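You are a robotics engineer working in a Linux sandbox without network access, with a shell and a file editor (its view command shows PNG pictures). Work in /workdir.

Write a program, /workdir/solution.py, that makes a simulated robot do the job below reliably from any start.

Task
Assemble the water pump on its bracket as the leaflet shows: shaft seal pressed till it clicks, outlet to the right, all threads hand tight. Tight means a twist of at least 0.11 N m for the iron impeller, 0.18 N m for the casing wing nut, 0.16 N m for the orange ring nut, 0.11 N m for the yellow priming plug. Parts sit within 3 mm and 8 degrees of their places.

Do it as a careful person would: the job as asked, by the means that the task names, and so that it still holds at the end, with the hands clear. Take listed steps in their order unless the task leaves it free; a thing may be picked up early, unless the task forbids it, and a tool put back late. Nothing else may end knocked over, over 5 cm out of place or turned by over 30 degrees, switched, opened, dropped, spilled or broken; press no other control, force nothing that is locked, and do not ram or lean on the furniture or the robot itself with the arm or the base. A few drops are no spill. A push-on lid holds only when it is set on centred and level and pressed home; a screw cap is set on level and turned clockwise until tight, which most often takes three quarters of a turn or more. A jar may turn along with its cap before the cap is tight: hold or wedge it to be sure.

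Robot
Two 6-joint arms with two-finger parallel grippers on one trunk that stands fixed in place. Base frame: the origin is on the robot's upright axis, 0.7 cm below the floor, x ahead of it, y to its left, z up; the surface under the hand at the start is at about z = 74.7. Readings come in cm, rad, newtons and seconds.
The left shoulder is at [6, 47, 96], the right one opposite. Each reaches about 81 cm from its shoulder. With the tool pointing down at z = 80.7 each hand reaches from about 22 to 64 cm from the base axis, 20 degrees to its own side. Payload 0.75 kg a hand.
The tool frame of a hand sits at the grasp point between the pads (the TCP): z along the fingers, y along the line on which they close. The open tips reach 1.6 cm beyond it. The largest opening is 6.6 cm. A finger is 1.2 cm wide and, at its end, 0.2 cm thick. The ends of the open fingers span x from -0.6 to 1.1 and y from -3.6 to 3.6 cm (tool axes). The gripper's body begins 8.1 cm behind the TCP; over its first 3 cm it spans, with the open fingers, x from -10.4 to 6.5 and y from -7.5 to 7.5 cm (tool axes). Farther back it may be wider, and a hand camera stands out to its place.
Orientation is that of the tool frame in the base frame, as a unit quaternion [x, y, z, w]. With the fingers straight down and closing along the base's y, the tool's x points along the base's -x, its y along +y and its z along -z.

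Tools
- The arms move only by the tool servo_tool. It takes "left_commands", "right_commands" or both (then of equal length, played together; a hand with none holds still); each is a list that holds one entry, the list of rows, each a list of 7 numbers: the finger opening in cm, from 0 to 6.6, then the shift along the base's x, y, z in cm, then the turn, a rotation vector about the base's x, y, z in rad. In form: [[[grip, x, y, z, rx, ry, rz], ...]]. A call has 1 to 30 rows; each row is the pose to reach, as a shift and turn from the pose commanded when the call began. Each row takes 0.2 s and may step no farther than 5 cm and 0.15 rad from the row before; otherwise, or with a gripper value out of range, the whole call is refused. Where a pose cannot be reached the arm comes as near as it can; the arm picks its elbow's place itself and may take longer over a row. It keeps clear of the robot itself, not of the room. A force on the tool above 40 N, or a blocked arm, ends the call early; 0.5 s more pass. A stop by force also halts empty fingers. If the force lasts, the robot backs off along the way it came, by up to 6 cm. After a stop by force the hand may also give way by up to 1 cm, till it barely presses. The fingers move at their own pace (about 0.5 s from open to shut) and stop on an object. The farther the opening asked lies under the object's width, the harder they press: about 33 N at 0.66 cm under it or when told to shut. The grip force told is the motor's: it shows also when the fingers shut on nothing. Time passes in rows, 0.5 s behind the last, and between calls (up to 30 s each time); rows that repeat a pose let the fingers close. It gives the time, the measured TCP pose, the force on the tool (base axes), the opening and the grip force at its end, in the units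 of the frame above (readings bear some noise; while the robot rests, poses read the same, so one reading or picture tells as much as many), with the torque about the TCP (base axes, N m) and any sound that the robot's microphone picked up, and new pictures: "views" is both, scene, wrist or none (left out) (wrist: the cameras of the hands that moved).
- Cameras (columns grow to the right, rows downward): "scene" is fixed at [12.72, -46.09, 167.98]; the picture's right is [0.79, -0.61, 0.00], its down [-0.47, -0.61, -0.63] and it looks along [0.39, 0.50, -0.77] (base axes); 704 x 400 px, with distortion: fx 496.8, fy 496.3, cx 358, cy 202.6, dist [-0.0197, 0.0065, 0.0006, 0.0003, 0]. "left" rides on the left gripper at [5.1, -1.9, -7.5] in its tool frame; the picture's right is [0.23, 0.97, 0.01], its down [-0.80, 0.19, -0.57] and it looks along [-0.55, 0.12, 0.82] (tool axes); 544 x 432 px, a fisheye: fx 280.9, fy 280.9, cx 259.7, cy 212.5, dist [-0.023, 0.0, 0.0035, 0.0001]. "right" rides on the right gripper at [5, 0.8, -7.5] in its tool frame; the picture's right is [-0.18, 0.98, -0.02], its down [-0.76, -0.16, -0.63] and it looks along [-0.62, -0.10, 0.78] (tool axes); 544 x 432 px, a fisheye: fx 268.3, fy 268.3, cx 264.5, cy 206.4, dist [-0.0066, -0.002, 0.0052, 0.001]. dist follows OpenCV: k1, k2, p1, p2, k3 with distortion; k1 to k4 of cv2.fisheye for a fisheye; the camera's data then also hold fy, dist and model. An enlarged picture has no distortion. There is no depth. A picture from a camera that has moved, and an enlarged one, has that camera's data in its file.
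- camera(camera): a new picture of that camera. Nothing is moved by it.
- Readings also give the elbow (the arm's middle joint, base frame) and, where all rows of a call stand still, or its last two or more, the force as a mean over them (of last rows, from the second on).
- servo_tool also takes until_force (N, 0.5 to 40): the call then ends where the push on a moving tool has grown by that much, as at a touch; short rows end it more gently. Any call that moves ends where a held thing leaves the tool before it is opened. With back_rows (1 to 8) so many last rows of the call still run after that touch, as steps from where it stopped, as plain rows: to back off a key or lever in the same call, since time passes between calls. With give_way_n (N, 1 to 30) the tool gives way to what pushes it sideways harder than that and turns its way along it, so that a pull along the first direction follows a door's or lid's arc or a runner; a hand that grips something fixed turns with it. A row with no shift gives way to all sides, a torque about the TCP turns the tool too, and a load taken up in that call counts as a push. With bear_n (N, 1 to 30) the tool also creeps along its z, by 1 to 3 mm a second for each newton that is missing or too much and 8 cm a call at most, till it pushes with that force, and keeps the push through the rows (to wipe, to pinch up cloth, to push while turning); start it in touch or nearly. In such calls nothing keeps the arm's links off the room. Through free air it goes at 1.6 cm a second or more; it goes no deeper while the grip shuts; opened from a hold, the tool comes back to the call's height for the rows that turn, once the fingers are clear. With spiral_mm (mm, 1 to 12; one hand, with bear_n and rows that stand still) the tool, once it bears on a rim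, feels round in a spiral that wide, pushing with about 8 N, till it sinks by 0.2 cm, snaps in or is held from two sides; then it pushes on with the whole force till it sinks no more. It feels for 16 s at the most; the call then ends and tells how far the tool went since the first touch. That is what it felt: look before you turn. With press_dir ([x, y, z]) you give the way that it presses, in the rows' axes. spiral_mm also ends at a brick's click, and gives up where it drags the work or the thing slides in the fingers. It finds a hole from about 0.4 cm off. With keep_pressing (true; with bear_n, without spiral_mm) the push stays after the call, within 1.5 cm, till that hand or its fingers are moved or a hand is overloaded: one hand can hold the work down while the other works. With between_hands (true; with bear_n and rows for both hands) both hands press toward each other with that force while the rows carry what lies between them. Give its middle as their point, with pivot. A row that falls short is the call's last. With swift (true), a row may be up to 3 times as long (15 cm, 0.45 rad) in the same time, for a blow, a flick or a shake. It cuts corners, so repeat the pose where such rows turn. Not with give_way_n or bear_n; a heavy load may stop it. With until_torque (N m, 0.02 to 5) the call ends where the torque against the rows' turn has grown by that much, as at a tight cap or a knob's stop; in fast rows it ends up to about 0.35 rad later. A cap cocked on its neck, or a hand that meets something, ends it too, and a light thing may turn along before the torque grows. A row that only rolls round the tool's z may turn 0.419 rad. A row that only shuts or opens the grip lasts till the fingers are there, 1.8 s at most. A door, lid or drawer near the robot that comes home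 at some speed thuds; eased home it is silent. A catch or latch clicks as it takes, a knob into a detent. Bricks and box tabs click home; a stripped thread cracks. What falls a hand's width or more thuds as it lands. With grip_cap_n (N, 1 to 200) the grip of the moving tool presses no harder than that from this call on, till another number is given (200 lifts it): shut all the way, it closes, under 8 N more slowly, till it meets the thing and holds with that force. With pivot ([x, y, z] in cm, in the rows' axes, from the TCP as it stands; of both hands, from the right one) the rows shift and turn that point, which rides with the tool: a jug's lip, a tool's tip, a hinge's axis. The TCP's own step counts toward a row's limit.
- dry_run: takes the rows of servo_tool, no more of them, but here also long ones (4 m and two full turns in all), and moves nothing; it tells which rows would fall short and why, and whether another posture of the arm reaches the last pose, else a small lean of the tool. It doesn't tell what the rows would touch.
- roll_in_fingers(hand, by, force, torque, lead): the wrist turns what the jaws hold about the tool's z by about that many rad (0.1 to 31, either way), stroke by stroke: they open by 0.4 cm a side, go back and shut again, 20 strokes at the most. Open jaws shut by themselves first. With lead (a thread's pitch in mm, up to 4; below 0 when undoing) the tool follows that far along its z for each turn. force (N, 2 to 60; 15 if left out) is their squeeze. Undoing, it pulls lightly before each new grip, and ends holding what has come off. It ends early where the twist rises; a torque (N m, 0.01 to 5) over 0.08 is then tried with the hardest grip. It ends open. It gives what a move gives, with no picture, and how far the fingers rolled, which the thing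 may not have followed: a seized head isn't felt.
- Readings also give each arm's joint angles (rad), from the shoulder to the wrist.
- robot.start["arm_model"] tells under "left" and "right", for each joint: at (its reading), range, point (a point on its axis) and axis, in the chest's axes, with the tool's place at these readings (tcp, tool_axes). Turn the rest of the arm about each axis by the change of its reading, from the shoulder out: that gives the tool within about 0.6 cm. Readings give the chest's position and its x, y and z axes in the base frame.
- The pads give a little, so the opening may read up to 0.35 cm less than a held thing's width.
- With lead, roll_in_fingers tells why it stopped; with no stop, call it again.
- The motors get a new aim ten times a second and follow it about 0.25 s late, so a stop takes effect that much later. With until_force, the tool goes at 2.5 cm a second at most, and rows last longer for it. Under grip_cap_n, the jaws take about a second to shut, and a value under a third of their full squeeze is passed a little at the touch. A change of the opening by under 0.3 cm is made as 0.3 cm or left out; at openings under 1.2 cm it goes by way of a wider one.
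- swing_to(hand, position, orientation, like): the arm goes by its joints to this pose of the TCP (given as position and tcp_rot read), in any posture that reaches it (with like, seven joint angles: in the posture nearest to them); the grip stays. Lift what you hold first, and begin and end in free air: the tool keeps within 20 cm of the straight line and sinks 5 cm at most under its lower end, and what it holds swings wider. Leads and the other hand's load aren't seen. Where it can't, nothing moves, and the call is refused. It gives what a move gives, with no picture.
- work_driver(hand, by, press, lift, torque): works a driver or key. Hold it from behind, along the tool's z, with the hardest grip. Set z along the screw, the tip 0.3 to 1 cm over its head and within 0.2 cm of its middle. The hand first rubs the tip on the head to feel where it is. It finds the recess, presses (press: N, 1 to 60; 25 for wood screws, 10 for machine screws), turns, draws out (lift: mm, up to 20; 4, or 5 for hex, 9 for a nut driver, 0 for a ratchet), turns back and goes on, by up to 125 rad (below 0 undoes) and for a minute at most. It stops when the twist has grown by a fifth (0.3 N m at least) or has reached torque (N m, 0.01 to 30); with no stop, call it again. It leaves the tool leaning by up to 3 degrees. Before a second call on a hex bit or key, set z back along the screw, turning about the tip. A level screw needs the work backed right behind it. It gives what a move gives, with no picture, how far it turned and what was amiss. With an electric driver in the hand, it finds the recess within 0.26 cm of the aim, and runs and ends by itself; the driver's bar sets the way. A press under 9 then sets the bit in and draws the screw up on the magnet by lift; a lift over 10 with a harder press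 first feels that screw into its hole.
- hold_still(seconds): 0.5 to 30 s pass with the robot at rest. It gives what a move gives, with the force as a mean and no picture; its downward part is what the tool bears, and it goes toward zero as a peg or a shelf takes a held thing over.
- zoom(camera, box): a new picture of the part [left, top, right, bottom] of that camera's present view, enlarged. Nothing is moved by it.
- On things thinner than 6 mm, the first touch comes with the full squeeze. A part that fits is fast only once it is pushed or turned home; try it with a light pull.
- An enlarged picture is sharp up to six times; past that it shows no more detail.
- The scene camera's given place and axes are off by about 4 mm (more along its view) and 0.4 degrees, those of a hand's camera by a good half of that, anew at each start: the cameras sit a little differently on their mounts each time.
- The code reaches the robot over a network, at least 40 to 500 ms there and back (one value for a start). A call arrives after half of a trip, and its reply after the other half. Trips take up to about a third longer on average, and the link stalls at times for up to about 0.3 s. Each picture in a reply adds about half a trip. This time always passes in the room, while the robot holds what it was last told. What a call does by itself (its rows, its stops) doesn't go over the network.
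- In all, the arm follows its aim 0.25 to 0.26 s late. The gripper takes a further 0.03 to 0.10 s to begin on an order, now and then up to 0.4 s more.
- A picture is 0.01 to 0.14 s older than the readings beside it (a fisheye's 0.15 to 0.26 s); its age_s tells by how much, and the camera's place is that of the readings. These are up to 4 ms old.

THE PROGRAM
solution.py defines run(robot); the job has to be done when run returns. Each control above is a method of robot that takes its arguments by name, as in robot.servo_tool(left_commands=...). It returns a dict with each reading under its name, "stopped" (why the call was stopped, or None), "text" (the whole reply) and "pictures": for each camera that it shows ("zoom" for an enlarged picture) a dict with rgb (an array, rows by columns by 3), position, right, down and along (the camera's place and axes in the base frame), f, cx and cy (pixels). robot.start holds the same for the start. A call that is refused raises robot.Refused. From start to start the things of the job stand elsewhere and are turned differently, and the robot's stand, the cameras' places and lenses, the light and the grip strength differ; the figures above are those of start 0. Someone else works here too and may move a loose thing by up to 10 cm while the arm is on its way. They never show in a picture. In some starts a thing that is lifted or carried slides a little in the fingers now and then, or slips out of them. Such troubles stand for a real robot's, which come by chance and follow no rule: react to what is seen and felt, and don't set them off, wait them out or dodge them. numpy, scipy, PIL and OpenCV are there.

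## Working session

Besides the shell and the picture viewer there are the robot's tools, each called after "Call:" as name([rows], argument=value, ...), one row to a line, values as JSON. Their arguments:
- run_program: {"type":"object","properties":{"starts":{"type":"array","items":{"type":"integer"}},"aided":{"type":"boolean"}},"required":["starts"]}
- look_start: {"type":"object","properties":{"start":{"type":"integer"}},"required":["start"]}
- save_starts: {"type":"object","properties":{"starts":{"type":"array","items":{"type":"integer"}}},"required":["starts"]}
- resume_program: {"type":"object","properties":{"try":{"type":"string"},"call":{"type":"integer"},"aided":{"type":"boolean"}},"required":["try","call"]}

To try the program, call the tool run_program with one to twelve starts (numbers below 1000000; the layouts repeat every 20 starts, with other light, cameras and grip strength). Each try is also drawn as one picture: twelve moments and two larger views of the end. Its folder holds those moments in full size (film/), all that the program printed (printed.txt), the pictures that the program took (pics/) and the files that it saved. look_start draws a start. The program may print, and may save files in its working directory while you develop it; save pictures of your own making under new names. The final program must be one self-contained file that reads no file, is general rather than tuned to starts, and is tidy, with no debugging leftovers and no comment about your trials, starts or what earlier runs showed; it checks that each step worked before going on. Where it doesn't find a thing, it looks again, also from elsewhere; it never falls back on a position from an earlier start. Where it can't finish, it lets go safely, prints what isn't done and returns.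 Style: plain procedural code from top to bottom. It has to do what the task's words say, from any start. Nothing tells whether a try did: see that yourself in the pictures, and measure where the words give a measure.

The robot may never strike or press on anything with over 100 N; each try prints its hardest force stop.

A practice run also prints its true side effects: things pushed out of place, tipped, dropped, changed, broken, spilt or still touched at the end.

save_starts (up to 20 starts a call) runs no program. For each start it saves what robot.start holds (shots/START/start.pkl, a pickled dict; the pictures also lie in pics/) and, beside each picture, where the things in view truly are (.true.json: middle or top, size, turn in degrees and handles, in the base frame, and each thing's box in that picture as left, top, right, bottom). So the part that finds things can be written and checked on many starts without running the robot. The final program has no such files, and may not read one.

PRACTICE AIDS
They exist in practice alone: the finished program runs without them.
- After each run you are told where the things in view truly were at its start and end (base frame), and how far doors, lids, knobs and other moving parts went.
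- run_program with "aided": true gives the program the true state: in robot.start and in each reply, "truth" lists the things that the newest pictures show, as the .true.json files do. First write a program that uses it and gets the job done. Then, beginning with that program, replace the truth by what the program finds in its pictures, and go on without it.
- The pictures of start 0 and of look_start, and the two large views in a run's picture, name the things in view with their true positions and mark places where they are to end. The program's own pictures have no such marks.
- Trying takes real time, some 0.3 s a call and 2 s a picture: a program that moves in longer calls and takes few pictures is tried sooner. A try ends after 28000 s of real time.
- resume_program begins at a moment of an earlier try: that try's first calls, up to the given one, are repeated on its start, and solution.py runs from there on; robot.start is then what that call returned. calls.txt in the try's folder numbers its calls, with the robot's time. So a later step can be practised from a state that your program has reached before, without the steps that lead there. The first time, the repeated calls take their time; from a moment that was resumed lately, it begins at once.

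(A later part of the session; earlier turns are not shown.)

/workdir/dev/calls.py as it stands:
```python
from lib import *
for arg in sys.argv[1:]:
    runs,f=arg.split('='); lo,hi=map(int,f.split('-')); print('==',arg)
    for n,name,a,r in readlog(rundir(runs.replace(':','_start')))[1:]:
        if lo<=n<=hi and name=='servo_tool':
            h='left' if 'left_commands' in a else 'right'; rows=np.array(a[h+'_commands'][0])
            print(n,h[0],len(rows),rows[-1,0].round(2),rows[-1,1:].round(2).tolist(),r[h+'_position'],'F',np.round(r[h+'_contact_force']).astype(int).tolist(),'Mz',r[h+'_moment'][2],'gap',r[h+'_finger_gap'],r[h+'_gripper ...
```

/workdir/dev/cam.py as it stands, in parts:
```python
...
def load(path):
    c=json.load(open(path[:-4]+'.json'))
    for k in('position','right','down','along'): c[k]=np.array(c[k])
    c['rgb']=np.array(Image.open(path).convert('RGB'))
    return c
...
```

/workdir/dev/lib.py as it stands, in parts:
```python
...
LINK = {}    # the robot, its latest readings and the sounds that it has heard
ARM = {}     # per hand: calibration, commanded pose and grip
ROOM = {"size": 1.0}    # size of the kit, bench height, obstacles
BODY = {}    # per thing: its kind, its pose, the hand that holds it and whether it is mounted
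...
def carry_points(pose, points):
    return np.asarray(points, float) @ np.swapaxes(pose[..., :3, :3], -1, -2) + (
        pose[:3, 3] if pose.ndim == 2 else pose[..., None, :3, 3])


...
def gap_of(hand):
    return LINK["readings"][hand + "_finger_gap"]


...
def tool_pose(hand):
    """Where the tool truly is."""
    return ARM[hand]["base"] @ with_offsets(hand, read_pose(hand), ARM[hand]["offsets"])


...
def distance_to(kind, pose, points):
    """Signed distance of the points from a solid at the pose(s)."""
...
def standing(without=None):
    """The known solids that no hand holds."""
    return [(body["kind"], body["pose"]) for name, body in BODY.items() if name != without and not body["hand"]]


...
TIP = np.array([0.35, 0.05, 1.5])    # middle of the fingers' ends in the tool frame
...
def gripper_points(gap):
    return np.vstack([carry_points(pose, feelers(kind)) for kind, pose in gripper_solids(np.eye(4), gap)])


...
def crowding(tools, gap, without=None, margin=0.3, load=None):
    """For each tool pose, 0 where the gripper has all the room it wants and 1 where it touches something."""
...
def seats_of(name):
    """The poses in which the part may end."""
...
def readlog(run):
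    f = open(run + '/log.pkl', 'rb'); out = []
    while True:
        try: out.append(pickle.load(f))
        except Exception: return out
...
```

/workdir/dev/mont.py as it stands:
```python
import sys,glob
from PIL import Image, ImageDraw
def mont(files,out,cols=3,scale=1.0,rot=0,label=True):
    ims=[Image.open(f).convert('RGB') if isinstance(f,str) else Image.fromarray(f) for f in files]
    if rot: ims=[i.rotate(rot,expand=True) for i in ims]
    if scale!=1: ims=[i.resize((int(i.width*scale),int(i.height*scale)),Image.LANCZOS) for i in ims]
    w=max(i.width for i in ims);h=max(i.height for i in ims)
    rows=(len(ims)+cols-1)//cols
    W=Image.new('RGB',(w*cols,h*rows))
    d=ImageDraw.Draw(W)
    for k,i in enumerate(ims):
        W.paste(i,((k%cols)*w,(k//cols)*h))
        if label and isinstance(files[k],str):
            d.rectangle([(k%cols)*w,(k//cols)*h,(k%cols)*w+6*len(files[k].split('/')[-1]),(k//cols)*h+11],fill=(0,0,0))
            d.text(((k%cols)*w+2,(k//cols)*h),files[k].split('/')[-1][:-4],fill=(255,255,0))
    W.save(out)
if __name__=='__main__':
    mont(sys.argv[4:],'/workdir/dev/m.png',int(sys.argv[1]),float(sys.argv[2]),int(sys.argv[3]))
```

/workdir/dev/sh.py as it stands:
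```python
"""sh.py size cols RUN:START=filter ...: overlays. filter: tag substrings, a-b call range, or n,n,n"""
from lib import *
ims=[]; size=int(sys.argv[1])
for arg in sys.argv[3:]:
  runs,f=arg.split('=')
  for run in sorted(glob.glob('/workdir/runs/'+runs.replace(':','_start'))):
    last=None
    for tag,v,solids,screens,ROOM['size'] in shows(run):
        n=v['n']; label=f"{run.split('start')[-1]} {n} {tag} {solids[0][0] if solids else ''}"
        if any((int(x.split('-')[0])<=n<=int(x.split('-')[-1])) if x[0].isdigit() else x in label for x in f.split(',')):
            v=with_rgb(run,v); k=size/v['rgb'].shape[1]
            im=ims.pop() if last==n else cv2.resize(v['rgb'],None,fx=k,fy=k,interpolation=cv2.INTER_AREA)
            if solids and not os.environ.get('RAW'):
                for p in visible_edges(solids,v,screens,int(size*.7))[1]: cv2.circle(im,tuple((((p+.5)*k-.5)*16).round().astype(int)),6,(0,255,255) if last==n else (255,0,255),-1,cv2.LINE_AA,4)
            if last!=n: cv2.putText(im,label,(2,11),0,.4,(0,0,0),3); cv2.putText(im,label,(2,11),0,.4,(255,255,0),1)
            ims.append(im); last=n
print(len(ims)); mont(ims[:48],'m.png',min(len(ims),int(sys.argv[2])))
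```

View /workdir/dev/m.png

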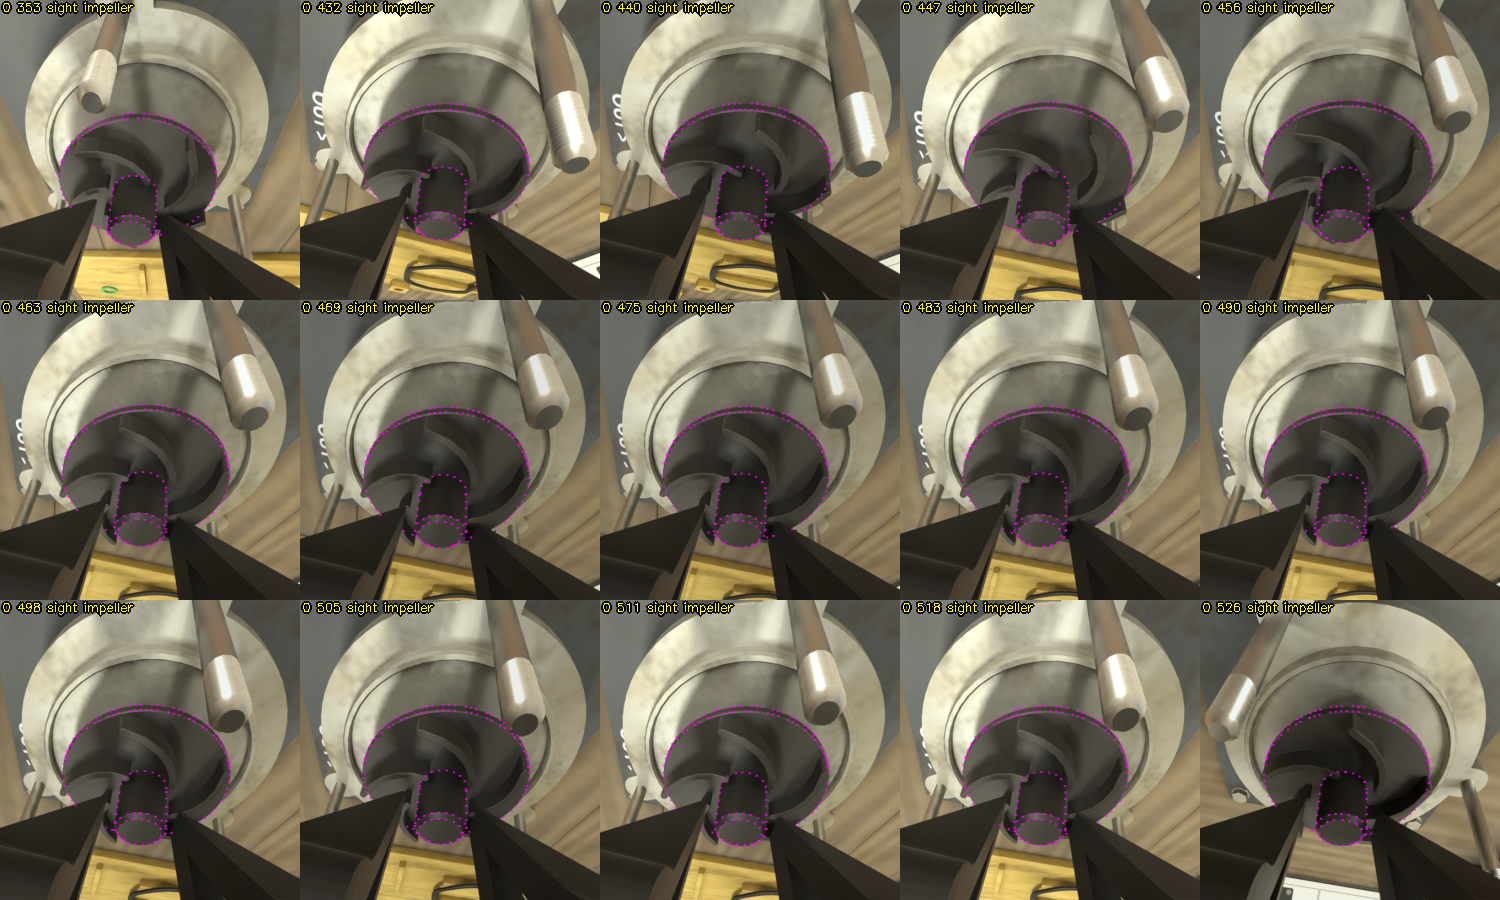

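```bash
cd /workdir/dev && python3 sh.py 300 5 020:7=195,200,205,327,333,466 020:1=1772,1827,1857,1970,1976,2007,2231 020:5=1781,1786; cat src/35_find.py | sed -n 1,200p
```

```text
15


# ---------------------------------------------------------------- finding things on the bench

CELL = 0.15
MAP_X, MAP_Y = 18 + CELL * np.arange(468), -66 + CELL * np.arange(852)


# per kind: its colour as tone() gives it, its circles as radius and height, and the tilts at which it can lie (degrees)
LOOKS = {
    "bracket": ((0, 0, 0), [(5.5, 3.2), (4.2, 3.5)], [], 0.5),
    "casing": ((-0.41, 0.5, -0.47), [(4.9, 3.7), (1.58, 6.73)], [30, 100, 150], 0.55),
    "diffuser": ((0.01, -0.01, 0.19), [(4.1, 3.1), (1.19, 4.97)], [20, 90, 147], 0.5),
    "gasket": ((0.06, -0.06, -0.7), [(4.6, 0.2), (5.2, 0.2)], [8], 0.55),
    "impeller": ((0.02, 0.04, -0.5), [(3.35, 0.3), (0.88, 2.5)], [15, 155], 0.57),
    "ring nut": ((0.34, -0.44, -0.16), [(2.55, 2), (1.27, 2.1)], [180, 15, 90], 0.55),
    "neck ring": ((0.53, -0.13, -0.38), [(1.6, 0.55), (2.22, 0.55)], [15], 0.6),
    "hose tail": ((-0.02, 0.06, -0.17), [(1.97, 0.3), (0.85, 4.38), (1.15, 4.3)], [180, 20, 100], 0.6),
    "valve": ((0.08, -0.08, -0.72), [(1.98, 1), (0.75, 2.2)], [180, 20, 50, 135], 0.6),
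    "washer": ((-0.2, -0.36, 0.04), [(0.68, 0.2), (1.1, 0.2)], [25], 0.6),
    "seal": ((0.08, -0.05, -0.76), [(1.22, 1.16), (0.62, 1.16)], [180, 25, 90], 0.58),
    "plug": ((0.16, -0.71, -0.16), [(1.1, 1.1)], [90, 63, 120, 180], 0.4),
    "shim": ((0.16, -0.42, -0.08), [(1.115, 0.15), (0.615, 0.15)], [25], 0.56),
    "wing nut": ((0.12, -0.23, -0.5), [(0.6, 0.8), (0.315, 0.87)], [180, 36, 98], 0.43),
}


def tone(view, rgb):
    """Red and blue against green, and brightness, as logarithms and against the colour of the bracket."""
    return np.log(rgb + np.float32(8)) @ np.float32([[1, 0, 0], [-1, -1, 1], [0, 1, 0]]) - ARM[view["camera"]]["cast"]


def laid_flat(view):
    """The picture laid onto the bench and weighted: its edges' direction (two channels) and strength, its tone, and 1."""
    if "flat" in view:
        return view["flat"]
    ground = np.stack(np.broadcast_arrays(MAP_X[1::3, None], MAP_Y[1::3], ROOM["bench"]), -1)
    coarse = np.dstack([project(view, ground), np.clip(2.5 * unit(view["pose"][:3, 3] - ground)[..., 2] - 1.05, 0, 1)])
    columns, rows, steep = cv2.split(cv2.resize(coarse.astype(np.float32), None, fx=3, fy=3))
    flat, colour = (cv2.remap(image, columns, rows, cv2.INTER_LINEAR, borderMode=cv2.BORDER_REPLICATE)
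                    for image in (softened(dict(view)), tone(view, view["rgb"])))
    dx, dy = cv2.Scharr(flat, -1, 0, 1) / 32, cv2.Scharr(flat, -1, 1, 0) / 32
    even, odd = (cv2.transform(term, np.ones((1, 3))) for term in (dx * dx - dy * dy, 2 * dx * dy))
    power = np.hypot(even, odd) + 0.05 ** 2
    weight = 100 * cv2.remap(ARM[view["camera"]]["clear"], columns, rows, cv2.INTER_NEAREST) * steep
    channels = cv2.merge([even / power, odd / power, 1 - 0.05 ** 2 / power, *cv2.split(colour), np.ones_like(power)])
    left, top, width, height = cv2.boundingRect((weight > 0).astype(np.uint8))
    flat = np.clip(np.round(channels * weight[..., None]), -127, 127)[top:top + height + 1, left:left + width + 1]
    return view.setdefault("flat", (flat.astype(np.int8), (left, top)))


def layer_of(views, height):
    """The mean of the views' channels, each moved to where it shows things of that height over the bench."""
    total = np.zeros((len(MAP_X), len(MAP_Y), 7), np.int16)
    for view in views:
        channels, corner = laid_flat(view)
        eye = view["pose"][:3, 3] - [MAP_X[0], MAP_Y[0], ROOM["bench"]]
        share = height / eye[2]
        if share < 0.7:
            warp = np.c_[np.eye(2) * (1 - share), np.multiply(corner, 1 - share) + share * eye[1::-1] / CELL]
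            total += cv2.warpAffine(channels.astype(np.int16), warp, total.shape[1::-1])
    return np.moveaxis(total / (total[..., 6:] + np.float32(20)), 2, 0).astype(np.float16)


def smoothed(channel, width):
    return cv2.GaussianBlur(channel.astype(np.float32), (0, 0), width / CELL)


def roundness(layer, radius):
    """For each cell, how well the layer's edges run round it at that radius."""
    reach = int(1.1 * radius / CELL) + 3
    x, y = np.mgrid[-reach:reach + 1, -reach:reach + 1] * CELL
    band = np.exp(-0.5 * ((np.hypot(x, y) - radius) / (0.07 + 0.015 * radius)) ** 2)
    return np.maximum(0, sum(cv2.filter2D(channel.astype(np.float32), -1, band * wave(2 * np.arctan2(y, x)) / band.sum())
                             for channel, wave in zip(layer, (np.cos, np.sin))))


def lumpiness(layer, radius):
    """For each cell, how many more edges of mixed directions the layer has within that radius than farther out."""
    inner, outer = (smoothed(layer[2], width) - np.hypot(smoothed(layer[0], width), smoothed(layer[1], width))
                    for width in (0.5 * radius, 1.2 * radius))
    return np.maximum(0, inner - outer)


def colour_misfit(kind, tones, near=False):
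    """How far the tones are from the kind's own, which is deeper and darker close under the hand."""
    colour = np.float32(LOOKS[kind][0]) * np.float32([1 + near / 4, 1 + near / 4, 1]) - np.float32([0, 0, near / 3])
    spread = np.float32([0.06, 0.2 if kind in ("shim", "wing nut") else 0.08, 0.2]) + 0.2 * abs(colour)
    return np.sum(((tones - colour) / spread) ** 2, -1)


def likely_places(kind, layer_at, upright, count):
    """Where the middle of a thing of the kind may be, the likeliest place first."""
    circles, shape = np.multiply(LOOKS[kind][1], ROOM["size"]), solid(kind)
    feet = np.array([0] if kind == "bracket" else [0, 0.5, 1, 1.75])
    radius = norm(shape["high"] - shape["low"]) / 3
    if upright:
        scores = [np.prod([roundness(layer_at(round(4 * (foot + z))), r) for r, z in circles], 0) ** (1 / len(circles))
                  for foot in feet]
    else:
        scores = [lumpiness(layer_at(round(4 * (foot + 0.6 * radius))), radius) for foot in feet[:3]]
    match = np.exp(-0.5 * colour_misfit(kind, np.dstack(layer_at(round(4 * circles[0, 1]) + 1)[3:6])))
    best = np.max(scores, 0) * (0.05 + smoothed(match, radius / 2)) ** (0.3 if upright else 0.8)
    cells = np.argwhere(best == ndimage.maximum_filter(best, 15))
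    return [np.array([MAP_X[i], MAP_Y[j], ROOM["bench"] + feet[np.argmax([score[i, j] for score in scores])] + shape["high"][2] / 2])
            for i, j in cells[np.argsort(-best[tuple(cells.T)])[:count]]]


def views_of(point, radius, views, count=5):
    """Cuttings around the point from the views that show it best, the best one last."""
    chosen = []
    for view in views:
        column, row = project(view, point).astype(int)
        offset = view["pose"][:3, 3] - point
        if in_picture(view, point) and ARM[view["camera"]]["clear"][row, column]:
            half = int(1.3 * radius * view["f"] / norm(offset)) + 16
            left, top = max(column - half, 0), max(row - half, 0)
            cutting = dict(view, rgb=view["rgb"][top:row + half, left:column + half], cx=view["cx"] - left, cy=view["cy"] - top)
            free = radius > 4 or in_sight(point[None], view["pose"][:3, 3], assembly())[0]
            chosen.append((free + offset[2] / norm(offset) ** 2.5, cutting))
    return [cutting for _, cutting in sorted(chosen, key=itemgetter(0))[-count:]]


def colour_of(kind, pose, views, screens=()):
    """The median tone that the views show on the solid."""
    samples = [np.zeros((1, 3))]
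    for view in views:
        points = skin_of(kind, pose)
        points = points[in_picture(view, points)]
        points = points[in_sight(points, view["pose"][:3, 3], [(kind, pose), *screens, *hands_in(view)])]
        columns, rows = project(view, points).round().astype(int).T
        samples.append(tone(view, view["rgb"][rows, columns]))
    return np.median(np.vstack(samples), axis=0).astype(np.float32)


def ways_to_lie(kind, tilts, middle):
    """Poses with those tilts, in every direction that makes a difference, around the middle."""
    winged = kind in ("wing nut", "plug")
    turns = np.arange(0, np.pi, np.pi / 8) if winged else np.arange(0, 2 * np.pi, np.pi / 15) if kind == "casing" else [0]
    poses = np.vstack([
        spin(1, np.radians(tilt)) @ spin(2, turns) if tilt % 180 == 0 else
        (spin(2, np.arange(12) * np.pi / 6)[:, None] @ spin(1, np.radians(tilt)) @ spin(2, turns[::4])).reshape(-1, 4, 4)
        for tilt in tilts])
    return frame(shift=middle) @ poses @ frame(shift=-middle_of(kind, np.eye(4)))


def recognise(kind, guesses, views, reach, screens, turn=0.2, tries=2):
    """The best pose near the guesses, and how much better than a doubtful likeness the thing there is (in shape and colour)."""
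    pose, support = locate(kind, guesses, views, reach, turn, screens, tries)
    near = views[0].get("model") != "fisheye"
    return pose, support - LOOKS[kind][3] - 0.01 * colour_misfit(kind, colour_of(kind, pose, views, screens * near), near)


def raised_edges(views):
    """Points on edges above the bench: each view's edges take the height at which the other views agree most."""
    rays = []
    for number, view in enumerate(views):
        channels, corner = laid_flat(view)
        cells = np.argwhere((channels[..., 6] > 30) & (channels[..., 2] > 0.55 * channels[..., 6]))[::2]
        eye, ground = view["pose"][:3, 3] - [MAP_X[0], MAP_Y[0], ROOM["bench"]], cells + corner[::-1]
        direction = unit(channels[tuple(cells.T)][:, :2].astype(float))
        rays.append(np.c_[ground, (eye[:2] / CELL - ground) / eye[2], direction, np.full(len(cells), number)].astype(np.float32))
    ground, slope, direction, number = np.split(np.vstack(rays), [2, 4, 6], axis=1)
    best, heights = np.full(len(ground), 0.25), np.zeros((len(ground), 1))
    for height in np.arange(0, 12, 0.35, dtype=np.float32):
        rows, columns = np.round(ground + height * slope).astype(int).T
        even, odd, share = layer_of(views, height)[[0, 1, 6]][:, rows, columns].astype(np.float32)
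        seen = 0.2 * share / (1.001 - share)
        score = ((even * direction[:, 0] + odd * direction[:, 1]) * (seen + 0.2) - 0.8) / (seen + 0.5) * (1 - 0.015 * height)
        heights[score > best] = height
        best = np.maximum(best, score)
    voxel = np.array([0.45, 0.45, 0.7])
    cells = np.round(np.c_[(ground + heights * slope) * CELL, heights + 0.1] / voxel)
    cells, votes = np.unique(np.unique(np.c_[cells, number][cells[:, 2] > 0], axis=0)[:, :3], axis=0, return_counts=True)
    return cells[votes >= 3] * voxel + [MAP_X[0], MAP_Y[0], ROOM["bench"] - 0.2]


def map_obstacles():
    """Keep what stands on the bench and is no part of the kit, as columns of points."""
    bench, points = ROOM["bench"], ROOM["edges"]
    for kind, pose in standing():
        points = points[distance_to(kind, pose, points) > (1.5 if kind in ("bracket", "casing") else 0.9)]
    points = points[KDTree(points).query(points, 4)[0][:, -1] < 1.2]
    tall = ROOM["spots"][ROOM["spots"][:, 2] > bench + 10]
    tall = tall[KDTree(tall).query(tall, 3)[0][:, -1] < 6]
    points = np.vstack([points, *(tall + 2 * step for step in np.vstack([np.eye(3), -np.eye(3)]))])
    points = np.vstack([points[points[:, 2] > bench + drop] - drop * UP for drop in np.arange(0.5, 10, 0.7)])
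    ROOM["obstacles"] = KDTree(points[norm((points - BODY["bracket"]["pose"][:3, 3])[:, :2], axis=1) > 7.5])
```

View /workdir/dev/m.png

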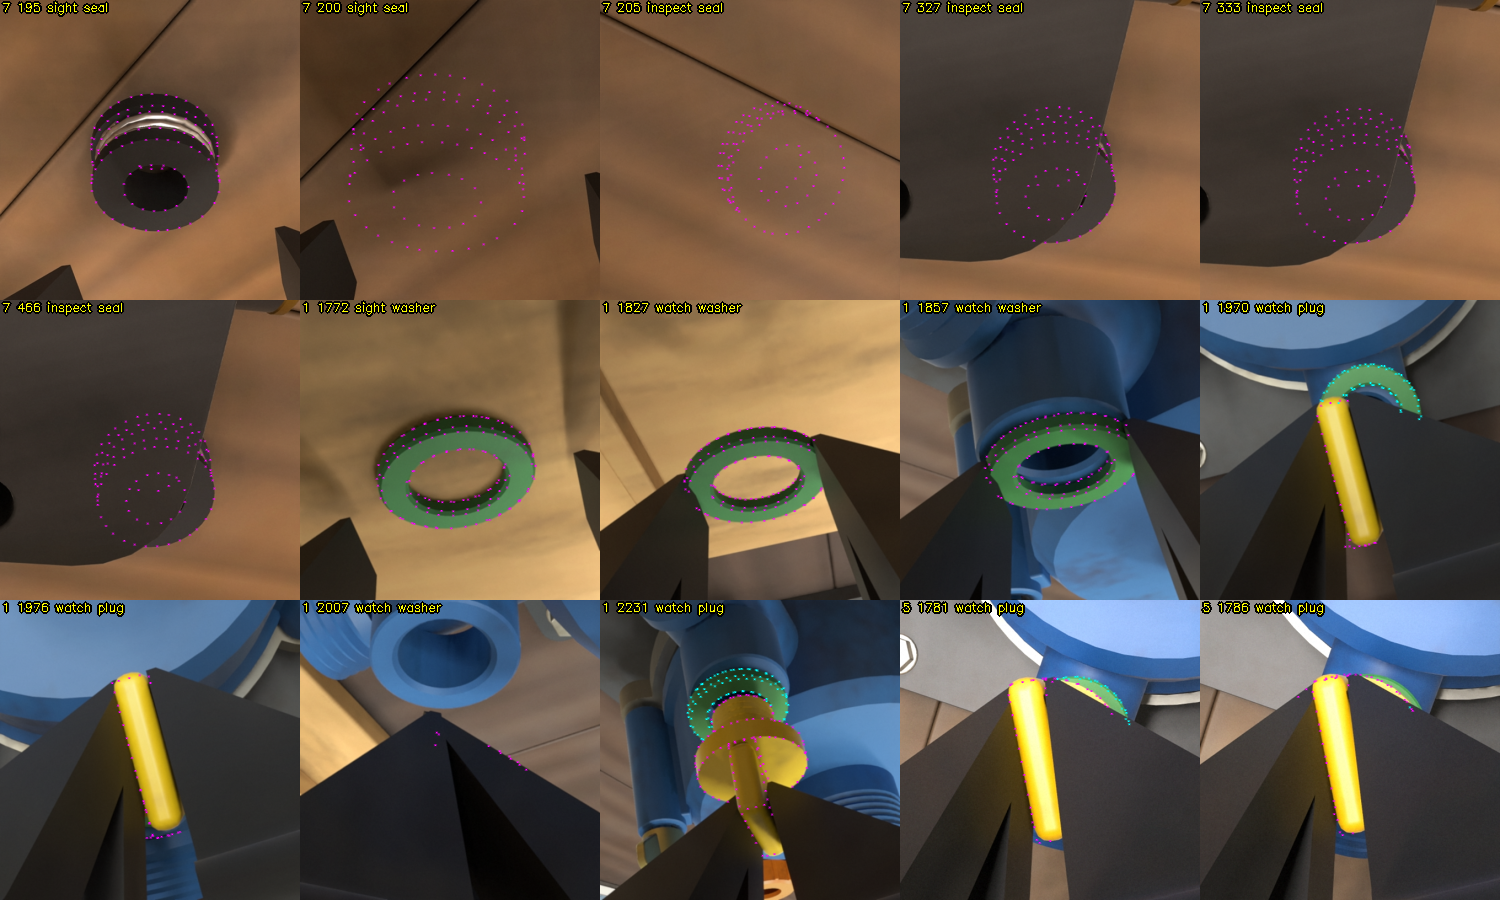

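```bash
cd /workdir/dev && for a in 0:528-628 1:493-604 2:642-683 4:632-742 5:478-526; do ./lg "020:${a%%:*}" 'plan|gap|watch|down|nudge|!!|SEATED gas' ${a##*:} 125; done; python3 calls.py 020:4=710-720 020:5=519-525
```

```text
== 020_start0
528 plan gasket .00 ('right', True, ([23., 23.]), (.6)) 1.37 
541 gap .54 .59 33.00
544 watch [0 0 0 1.3 -.3 .6] .10 sway [.4 -.2 -1. ] off [0 -.1 -.1 -.4 2.8 39.4]
547 watch [0 0 0 0 1.1 0 ] .10 sway [.1 -.2 -1.5] off [-.2 .4 0 .5 -1.5 22.1]
565 down [.1 .2 -5.4] [-13.8, -15.7, 10.4]
566 watch [0 0 0 -.3 0 -.1] .06 sway [.9 .1 -.2] off [-.2 .2 .1 -.9 -.9 3.9]
571 watch [0 0 0 .5 -.1 .2] .07 sway [.6 -.1 -.1] off [.2 -.5 -.3 .4 .3 7.1]
592 down [-.8 -.8 -5.8] [8.6, 4.1, 9.5]
593 watch [0 0 0 .2 -.3 .1] .08 sway [.5 .1 0 ] off [1.7 -1.7 -1.2 .6 -.1 7.3]
596 SEATED gasket [-9.6 1.2 0 1. 0 7.8] ([48.6, 2.0, 78.0], -76.0, 0)
607 nudge left [.96 -.01 0 ] 1.24 [-.24 .14 -.34]
612 SEATED gasket [-4.9 6.3 0 -.7 .3 4.1] ([48.5, 2.0, 78.0], -76.0, 0)
623 nudge left [-.67 .27 0 ] .34 [.22 .02 .04]
628 SEATED gasket [-.1 -.2 0 .3 .1 -.2] ([48.6, 2.0, 78.0], -75.0, 0)
628 plan diffuser .00 ('left', True, ([23., 23.]), (3.0)) .55 
== 020_start1
493 plan gasket .00 ('right', True, ([41., 40]), (.6)) 2.81 
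513 gap .65 .60 27.30
516 watch [0 0 0 -3.3 .7 -2.8] -.25 sway [.1 -1. -1.2] off [-.3 .3 .2 -2.6 -2.9 35.5]
523 watch [0 0 0 -1.2 1.2 -1. ] -.09 sway [.2 -1.1 -.6] off [-.2 .3 .1 -2.3 -2.3 23.2]
546 down [-1.6 2.8 -3.7] [-4.8, -3.3, 10.5]
547 watch [0 0 0 1.9 -1.4 1.6] .03 sway [0 -.9 -.9] off [-.1 .1 .1 3.4 -.8 4. ]
557 watch [0 0 0 .5 -.3 .5] .09 sway [0 -1.1 -.8] off [1.5 -.5 1.1 -.7 .4 8.7]
569 down [-.7 -.9 -7.8] [-5.2, -5.1, 14.2]
570 watch [0 0 0 -2.4 2.6 -2.3] -.03 sway [.6 -1.1 -.8] off [2. -.9 1.6 -2.9 -3.6 8.9]
572 watch [0 0 0 2.2 -2.5 1.8] .03 sway [.1 -1. -.6] off [-.5 .3 .3 .3 1.1 10.3]
586 down [-1. -.8 -7.8] [-1.4, 1.0, 8.1]
587 watch [0 0 0 -.2 .4 -.2] .01 sway [.5 -1. -.7] off [-.1 -.4 .4 .3 .2 7.6]
590 SEATED gasket [-.2 2.1 0 .3 -.4 1.4] ([50.4, 8.1, 77.2], -32.0, 0)
599 nudge right [.28 -.41 0 ] 2.09 [-.01 -.3 -.29]
604 SEATED gasket [.1 .2 0 -.1 .4 .2] ([50.3, 8.2, 77.2], -32.0, 0)
604 plan diffuser .00 ('left', True, ([46., 46.]), (3.0)) 3.71 
== 020_start2
642 plan gasket .00 ('right', True, ([1., 0]), (.6)) .29 
655 gap .58 .59 33.00
658 watch [0 0 0 -1.1 -.4 0 ] .12 sway [.4 .4 -.5] off [-.1 .1 .1 .3 -.6 38.2]
661 watch [0 0 0 0 .1 0 ] .12 sway [.5 .4 -.2] off [0 -.3 0 1.4 .1 24.8]
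679 down [-.4 .1 -5. ] [-5.4, -3.4, 8.3]
680 watch [0 0 0 0 0 0] .06 sway [.6 .2 -.2] off [0 -.2 -.1 .4 0 5.2]
683 SEATED gasket [-.4 .3 0 -.2 -.4 .4] ([51.2, -8.4, 76.9], -133.0, 0)
683 plan diffuser .00 ('right', True, ([17., 17.]), (3.0)) .30 
== 020_start4
632 plan gasket .00 ('right', True, ([5., 6.]), (.6)) .39 
655 gap .65 .61 33.00
658 watch [0 0 0 -1. 1.5 -.1] -.16 sway [-.6 -.3 -.4] off [.2 .3 .4 -1. 1. 39.7]
662 watch [0 0 0 -.3 -.9 0 ] -.08 sway [-.5 -.5 -.6] off [-.1 -.1 -.3 .7 0 26.2]
677 down [-.1 .3 -6.5] [-8.4, -9.2, 8.1]
678 watch [0 0 0 .7 -.3 .1] .09 sway [-.3 -.6 -.4] off [-.1 0 0 .7 -.3 6.3]
683 watch [0 0 0 0 .2 0 ] .08 sway [-.6 -.7 -.4] off [.7 -.5 .2 -.5 .2 8.9]
694 down [-.1 -.6 -6.2] [6.6, 9.1, 7.6]
695 watch [0 0 0 .1 .1 0 ] .08 sway [-.3 -.4 -.3] off [1.9 -1.7 .2 -.3 .2 8.3]
698 SEATED gasket [2.2 -6.9 0 -.5 .2 3.7] ([51.0, -5.2, 77.0], -13.0, 0)
704 nudge right [-.5 .18 0 ] .23 [-.08 .25 .25]
709 SEATED gasket [.5 -3.1 0 .9 -.1 1.1] ([51.0, -5.2, 77.0], -14.0, 0)
719 !! (right hand): F 40 N 
724 nudge right [.92 -.09 0 ] 1.48 [.18 -2.89 -3.02]
729 SEATED gasket [-.8 1.6 0 -.8 .4 .5] ([50.9, -5.2, 77.0], -16.0, 0)
737 nudge right [-.76 .44 0 ] .34 [-.82 -.36 .13]
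742 SEATED gasket [0 -.2 0 -.7 .3 .2] ([50.9, -5.2, 77.0], -16.0, 0)
742 plan diffuser .00 ('right', True, ([29., 29.]), (3.1)) .82 
== 020_start5
478 plan gasket .00 ('right', True, ([., 0]), (.6)) .36 
502 gap .61 .58 33.00
505 watch [0 0 0 -1.6 -.3 0 ] .10 sway [.4 .3 -.8] off [-.3 .3 .2 -1.1 .8 36.5]
509 watch [0 0 0 .3 -.5 0 ] .06 sway [.4 .5 -.1] off [-.2 .2 .1 -1.4 -1.7 22.4]
522 down [-.2 .5 -5.6] [-13.4, -12.1, 11.3]
523 watch [0 0 0 .3 .1 0 ] .07 sway [.5 .4 -.1] off [.1 0 .2 -.3 -.3 5.7]
524 !! (right hand): F 40 N 
526 SEATED gasket [0 .3 0 0 -.3 -.3] ([48.8, -8.3, 76.5], -63.0, 0)
526 plan diffuser .00 ('left', True, ([45., 46.]), (2.9)) 2.34 
== 020:4=710-720
710 r 30 0.0 [10.99, -4.82, -5.17, -0.4, -1.04, 2.91] [56.64, -6.55, 82.7] F [5, 4, 10] Mz 0.02 gap 0.0 26.2
711 r 1 0.0 [-0.04, -0.03, -1.37, -0.0, -0.0, 0.0] [56.67, -6.04, 82.34] F [-2, 0, 17] Mz 0.06 gap 0.0 25.4
712 r 1 0.0 [-0.03, -0.35, 0.21, -0.01, 0.01, 0.0] [56.65, -6.05, 82.34] F [2, 5, 12] Mz -0.08 gap 0.0 25.5
713 r 1 0.0 [-0.17, -0.44, -0.0, -0.01, 0.02, 0.0] [56.33, -6.07, 82.26] F [0, 4, 8] Mz -0.02 gap 0.0 25.5
714 r 1 0.0 [-0.05, -0.63, -0.02, -0.02, 0.02, -0.0] [56.29, -6.1, 82.27] F [6, 11, 4] Mz 0.15 gap 0.0 25.8
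715 r 1 0.0 [-0.03, -0.69, -0.01, -0.01, 0.02, -0.01] [56.25, -6.15, 82.3] F [17, 20, 0] Mz 0.33 gap 0.0 26.1
716 r 1 0.0 [0.0, -0.75, -0.01, -0.02, 0.02, -0.02] [55.78, -6.44, 82.73] F [15, 18, 9] Mz 0.19 gap 0.0 26.2
717 r 1 0.0 [0.05, -0.37, -2.15, -0.01, 0.01, -0.01] [55.78, -6.43, 82.72] F [8, 10, 27] Mz 0.2 gap 0.0 25.7
718 r 1 0.0 [0.08, -0.27, -1.51, -0.01, -0.0, -0.01] [55.9, -6.33, 82.57] F [-11, 2, 34] Mz 0.13 gap 0.0 25.6
719 r 1 0.0 [0.02, -0.36, -1.64, -0.01, -0.0, -0.0] [56.23, -6.69, 81.22] F [8, 4, -2] Mz 0.04 gap 0.12 4.5
720 r 1 0.0 [0.03, -0.24, -1.56, -0.01, -0.0, 0.0] [56.28, -6.59, 81.14] F [7, 3, 3] Mz 0.01 gap 0.12 3.8
== 020:5=519-525
519 r 1 0.0 [-0.03, 0.01, -0.3, -0.0, 0.0, 0.0] [49.59, -12.87, 78.98] F [3, 2, 4] Mz -0.01 gap 0.61 33.3
520 r 1 0.0 [0.0, 0.03, -0.3, 0.0, -0.0, 0.0] [49.59, -12.85, 78.73] F [1, 2, 5] Mz -0.02 gap 0.61 32.4
521 r 1 0.0 [0.0, 0.02, -0.3, 0.0, -0.0, 0.0] [49.58, -12.89, 78.52] F [-6, -6, 8] Mz -0.01 gap 0.61 33.1
522 r 1 0.0 [0.01, 0.04, -0.3, 0.0, -0.0, -0.0] [49.62, -12.84, 78.52] F [-13, -12, 11] Mz 0.07 gap 0.61 33.0
524 r 2 1.61 [0.0, 0.0, 0.0, 0.0, 0.0, 0.0] [49.79, -13.11, 78.51] F [-5, -4, 2] Mz -0.05 gap 1.6 0.1
525 r 7 1.61 [0.61, 0.45, 5.42, 0.03, -0.04, -0.0] [50.11, -12.7, 82.46] F [0, 0, -8] Mz 0.06 gap 1.59 0.0
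```

```bash
cd /workdir/dev && python3 sh.py 300 5 '020:0=528-628' '020:4=690-742' '020:5=515-526' 
```

```text
18
```

View /workdir/dev/m.png

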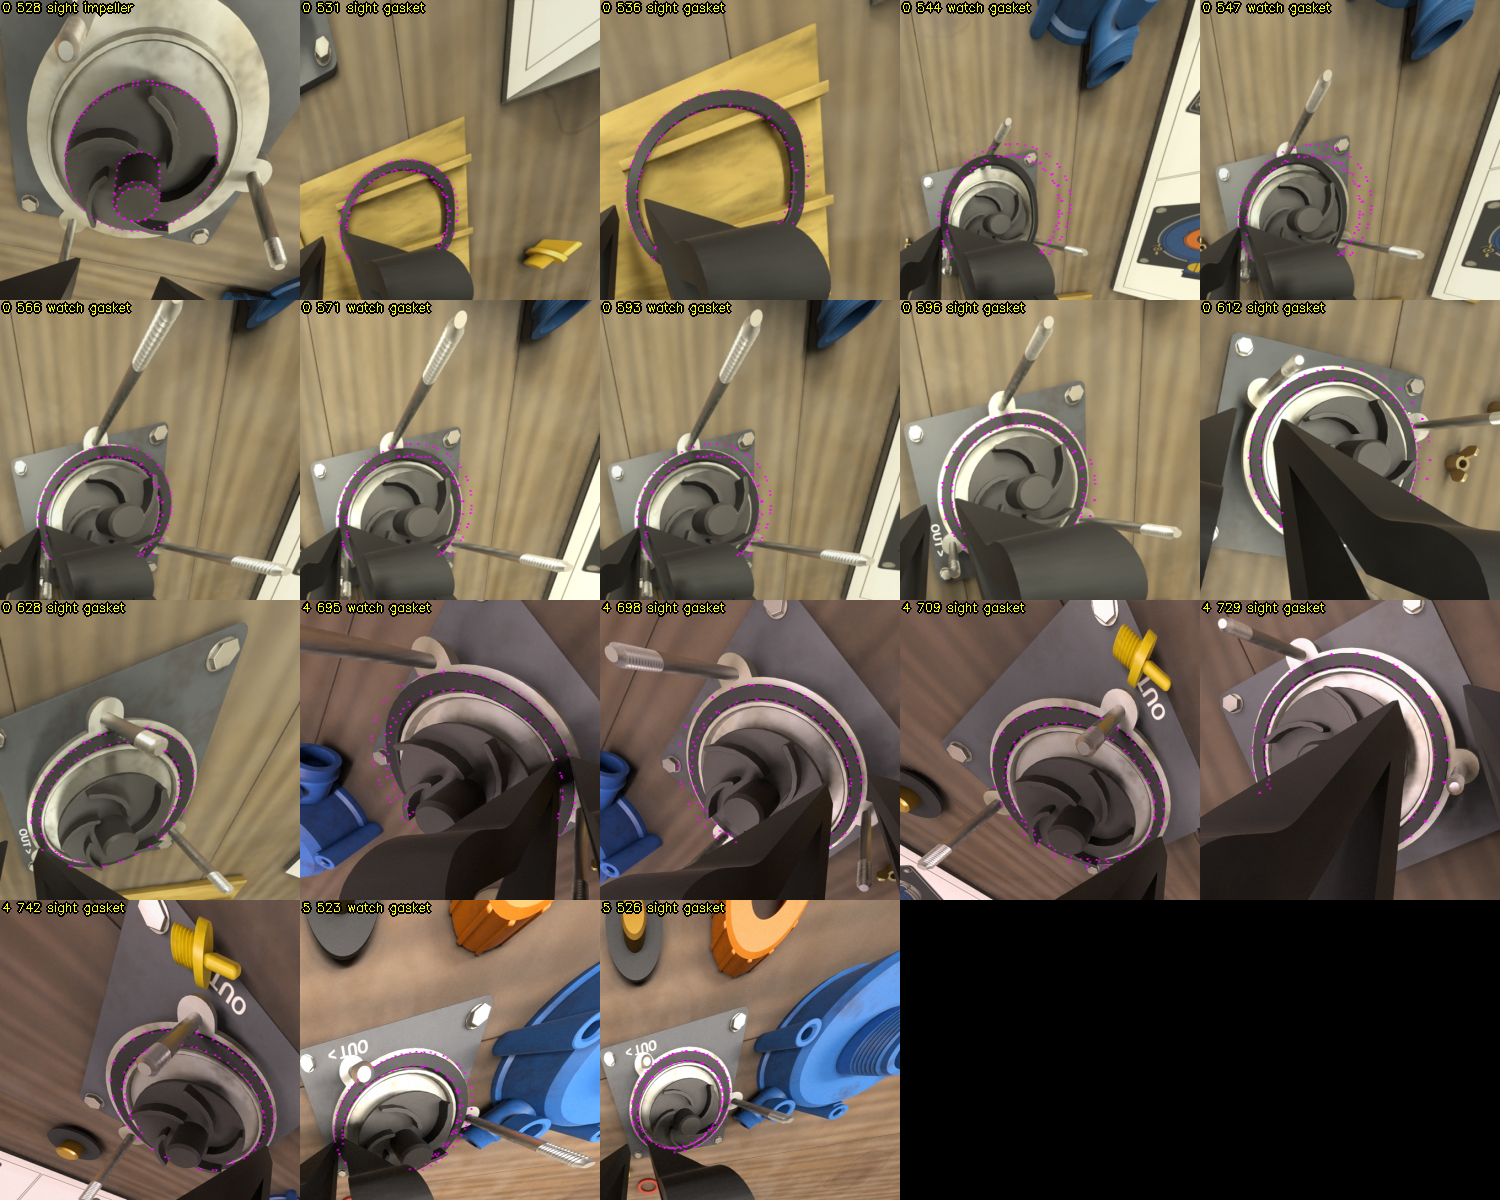

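```bash
cd /workdir/dev && cat offline.py | head -60; cat > t.py <<'E'
from lib import *
for run,ns in (('020_start0',(593,596,612,628)),('020_start4',(695,698,709,729,742)),('020_start1',(590,604))):
    for e in readlog('/workdir/runs/'+run):
        if isinstance(e,tuple) and e[0] in ns:
            print(run,e[0],[(t['foot_top_z'],t['tilt'],t['size']) for t in e[3].get('truth') or [] if 'gasket' in t['name']])
run='/workdir/runs/020_start4'
L={e[0]:e for e in readlog(run) if isinstance(e,tuple)}
A,R,B,_=pickle.load(open(run+'/state_742.pkl','rb')); ARM.update(A); ROOM.update(R); BODY.update(B)
for n in (708,710,711,713,716,718,719,724):
    LINK['readings']=L[n][3]; T=tool_pose('right'); P=carry_points(T,gripper_points(gap_of('right')))
    print(n,'tip',carry_points(T,TIP)-BODY['bracket']['pose'][:3,3],'z',T[:3,2],'y',T[:3,1],[(k,round(distance_to(k,p,P).min(),2),gripper_points(0)[distance_to(k,p,P).argmin()]) for k,p in standing() if distance_to(k,p,P).min()<1.2], crowding(T,1.2,'gasket'))
print([seats_of(f'wing nut {i}')[0][:3,3]-BODY['bracket']['pose'][:3,3] for i in (1,2,3)])
E
python3 t.py
```

```text
import glob, json
sys.path.insert(0, '/workdir/dev')
from mont import mont
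def unpack(v): return dict(v, rgb=cv2.imdecode(v['jpg'], 1))
def readlog(run):
    f = open(run + '/log.pkl', 'rb'); out = []
    while True:
        try: out.append(pickle.load(f))
        except Exception: return out
class Fake:
    def __init__(s, start): s.start = start
def truth_of(k):
    d = {}
    for c in ('scene', 'left', 'right'):
        for t in json.load(open(f'/workdir/shots/{k%20}/pics/000_{c}.true.json'))['things']: d[(t['name'], tuple(t['centre']))] = t
    return list(d.values())
def load_survey(k, n='010'):
    run=f'/workdir/runs/{n}_start{k}'; L=readlog(run); begin(Fake(L[0])); V=[unpack(v) for v in pickle.load(open(run+'/views.pkl','rb'))][:24]
    A,X,P,z=pickle.load(open(run+'/cal.pkl','rb')); [ARM[h].update(A[h]) for h in HANDS]; ROOM.update(bench=z,size=1.0,spots=X); BODY.clear()
    for v,(p,g,c) in zip(V,P): v.update(pose=p,grippers=g,clear=c)
    return V
STARTS=[0,101,102,103,106,108,111,113,115,116,118,119]
def plot(series, size=(480,360), title=''):
    im=np.full((size[1],size[0],3),255,np.uint8); P=np.vstack([np.c_[x,y] for x,y in series]); lo,hi=P.min(0),P.max(0)+1e-9
    for n,(x,y) in enumerate(series):
        p=((np.c_[x,y]-lo)/(hi-lo)*[size[0]-20,-(size[1]-40)]+[10,size[1]-15]).astype(np.int32); c=[(0,0,200),(200,0,0),(0,150,0),(0,0,0)][n%4]
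        cv2.polylines(im,[p],False,c,1,cv2.LINE_AA)
        for q in p: cv2.circle(im,tuple(map(int,q)),2,c,-1)
    cv2.putText(im,f'{title} x {lo[0]:.2f}..{hi[0]:.2f} y {lo[1]:.2f}..{hi[1]:.2f}',(5,14),0,.45,(0,0,0),1,cv2.LINE_AA); return im
def rundir(r): return sorted(glob.glob(f'/workdir/runs/{r}'))[-1]
def loadall(p):
    f = open(p, 'rb'); out = []
    while True:
        try: out.append(pickle.load(f))
        except Exception: return out
@cache
def picmap(run):
    ns = [x[0] for x in readlog(run)[1:] if x[3]['pictures']]
    files = sorted(glob.glob(run + '/pics/*.png'), key=lambda p: int(p.split('/')[-1].split('_')[0]))
    return dict(zip(ns, files[-len(ns):]))
def with_rgb(run, v):
    return dict(v, rgb=cv2.imread(picmap(run)[v['n']])[..., ::-1].copy())
def shows(run): return loadall(run + '/shows.pkl')
def load_state(run, n=None):
    S = sorted(glob.glob(run + '/state_*.pkl'), key=lambda p: int(p.split('_')[-1][:-4]))
    restore(Fake(pickle.load(open(run + '/log.pkl', 'rb'))), S[0] if n is None else f'{run}/state_{n}.pkl')
def tune(kind, make, x0, items, steps=(0.08, 0.04, 0.02), spread=(.02, .02, .02, .1, .1, .02)):
    """items: (view, pose, screens, size). coordinate search on the shape's numbers"""
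    def score(x):
        SHAPES[kind] = make(*x); solid.cache_clear(); s = []
        for v, p, scr, ROOM['size'] in items: s.append(fit([(kind, p)], [dict(v, grippers={})], spread, scr, (4, 2, 1.5))[1])
        return np.mean(s)
    for v, *_ in items: softened(v)
    x = np.array(x0, float); best = score(x); print('from', best)
    for st in steps:
        for _ in range(2):
            for i in range(len(x)):
                for sg in (1, -1):
                    y = x.copy(); y[i] += sg * st; s = score(y)
020_start0 593 [([77.9, 79.1], 7, [10.2, 10.2, 0.3])]
020_start0 596 [([77.9, 78.2], 0, [10.2, 10.2, 0.3])]
020_start0 612 [([77.9, 78.2], 0, [10.2, 10.2, 0.3])]
020_start0 628 [([77.9, 78.2], 0, [10.2, 10.2, 0.3])]
020_start4 695 [([76.9, 78.1], 5, [10.7, 10.7, 0.3])]
020_start4 698 [([76.9, 77.2], 0, [10.7, 10.7, 0.3])]
020_start4 709 [([76.9, 77.2], 0, [10.7, 10.7, 0.3])]
020_start4 729 [([76.9, 77.2], 0, [10.7, 10.7, 0.3])]
020_start4 742 [([76.9, 77.2], 0, [10.7, 10.7, 0.3])]
020_start1 590 [([77.1, 77.4], 0, [10.4, 10.4, 0.3])]
020_start1 604 [([77.1, 77.4], 0, [10.4, 10.4, 0.3])]
708 tip [-5.91  2.02  5.48] z [ 0.05  0.19 -0.98] y [-0.97  0.25  0.  ] [] 0.0
710 tip [ 6.19 -0.81  4.76] z [ 0.14  0.47 -0.87] y [ 0.96 -0.28  0.  ] [('bracket', np.float64(0.07), array([-1.04, -0.47, -0.95]))] 0.6651468778886829
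711 tip [ 6.25 -0.29  4.42] z [ 0.15  0.49 -0.86] y [ 0.96 -0.27  0.01] [('bracket', np.float64(0.04), array([-1.15, -0.26, -1.27]))] 0.4953202524386717
713 tip [ 5.85 -0.32  4.32] z [ 0.12  0.48 -0.87] y [ 0.97 -0.25  0.  ] [('bracket', np.float64(0.06), array([-1.12, -0.22, -1.28]))] 0.1809791841055387
716 tip [ 5.22 -0.7   4.77] z [ 0.09  0.45 -0.89] y [ 0.97 -0.24 -0.03] [('bracket', np.float64(0.1), array([-0.92,  0.26, -0.7 ]))] 0.6764101621027399
718 tip [ 5.37 -0.59  4.61] z [ 0.09  0.46 -0.88] y [ 0.97 -0.25 -0.03] [('bracket', np.float64(0.04), array([-1.04,  0.57, -0.95]))] 0.5622597970241596
719 tip [ 5.71 -0.96  3.25] z [ 0.1   0.45 -0.89] y [ 0.96 -0.27 -0.03] [('bracket', np.float64(-0.08), array([-0.92, -0.16, -0.7 ]))] 0.2609002664901665
724 tip [ 5.74 -1.06  0.6 ] z [ 0.13  0.46 -0.88] y [ 0.96 -0.26  0.01] [('bracket', np.float64(-0.03), array([-0.92, -0.16, -0.7 ])), ('gasket', np.float64(0.25), array([-0.08, -0.15,  1.5 ])), ('impeller', np.float64(1.11), array([ 0.45, -0.79,  0.  ]))] 0.2843048168000184
[array([0.07, 5.94, 4.71]), array([ 5.11, -3.03,  4.71]), array([-5.18, -2.91,  4.71])]
```

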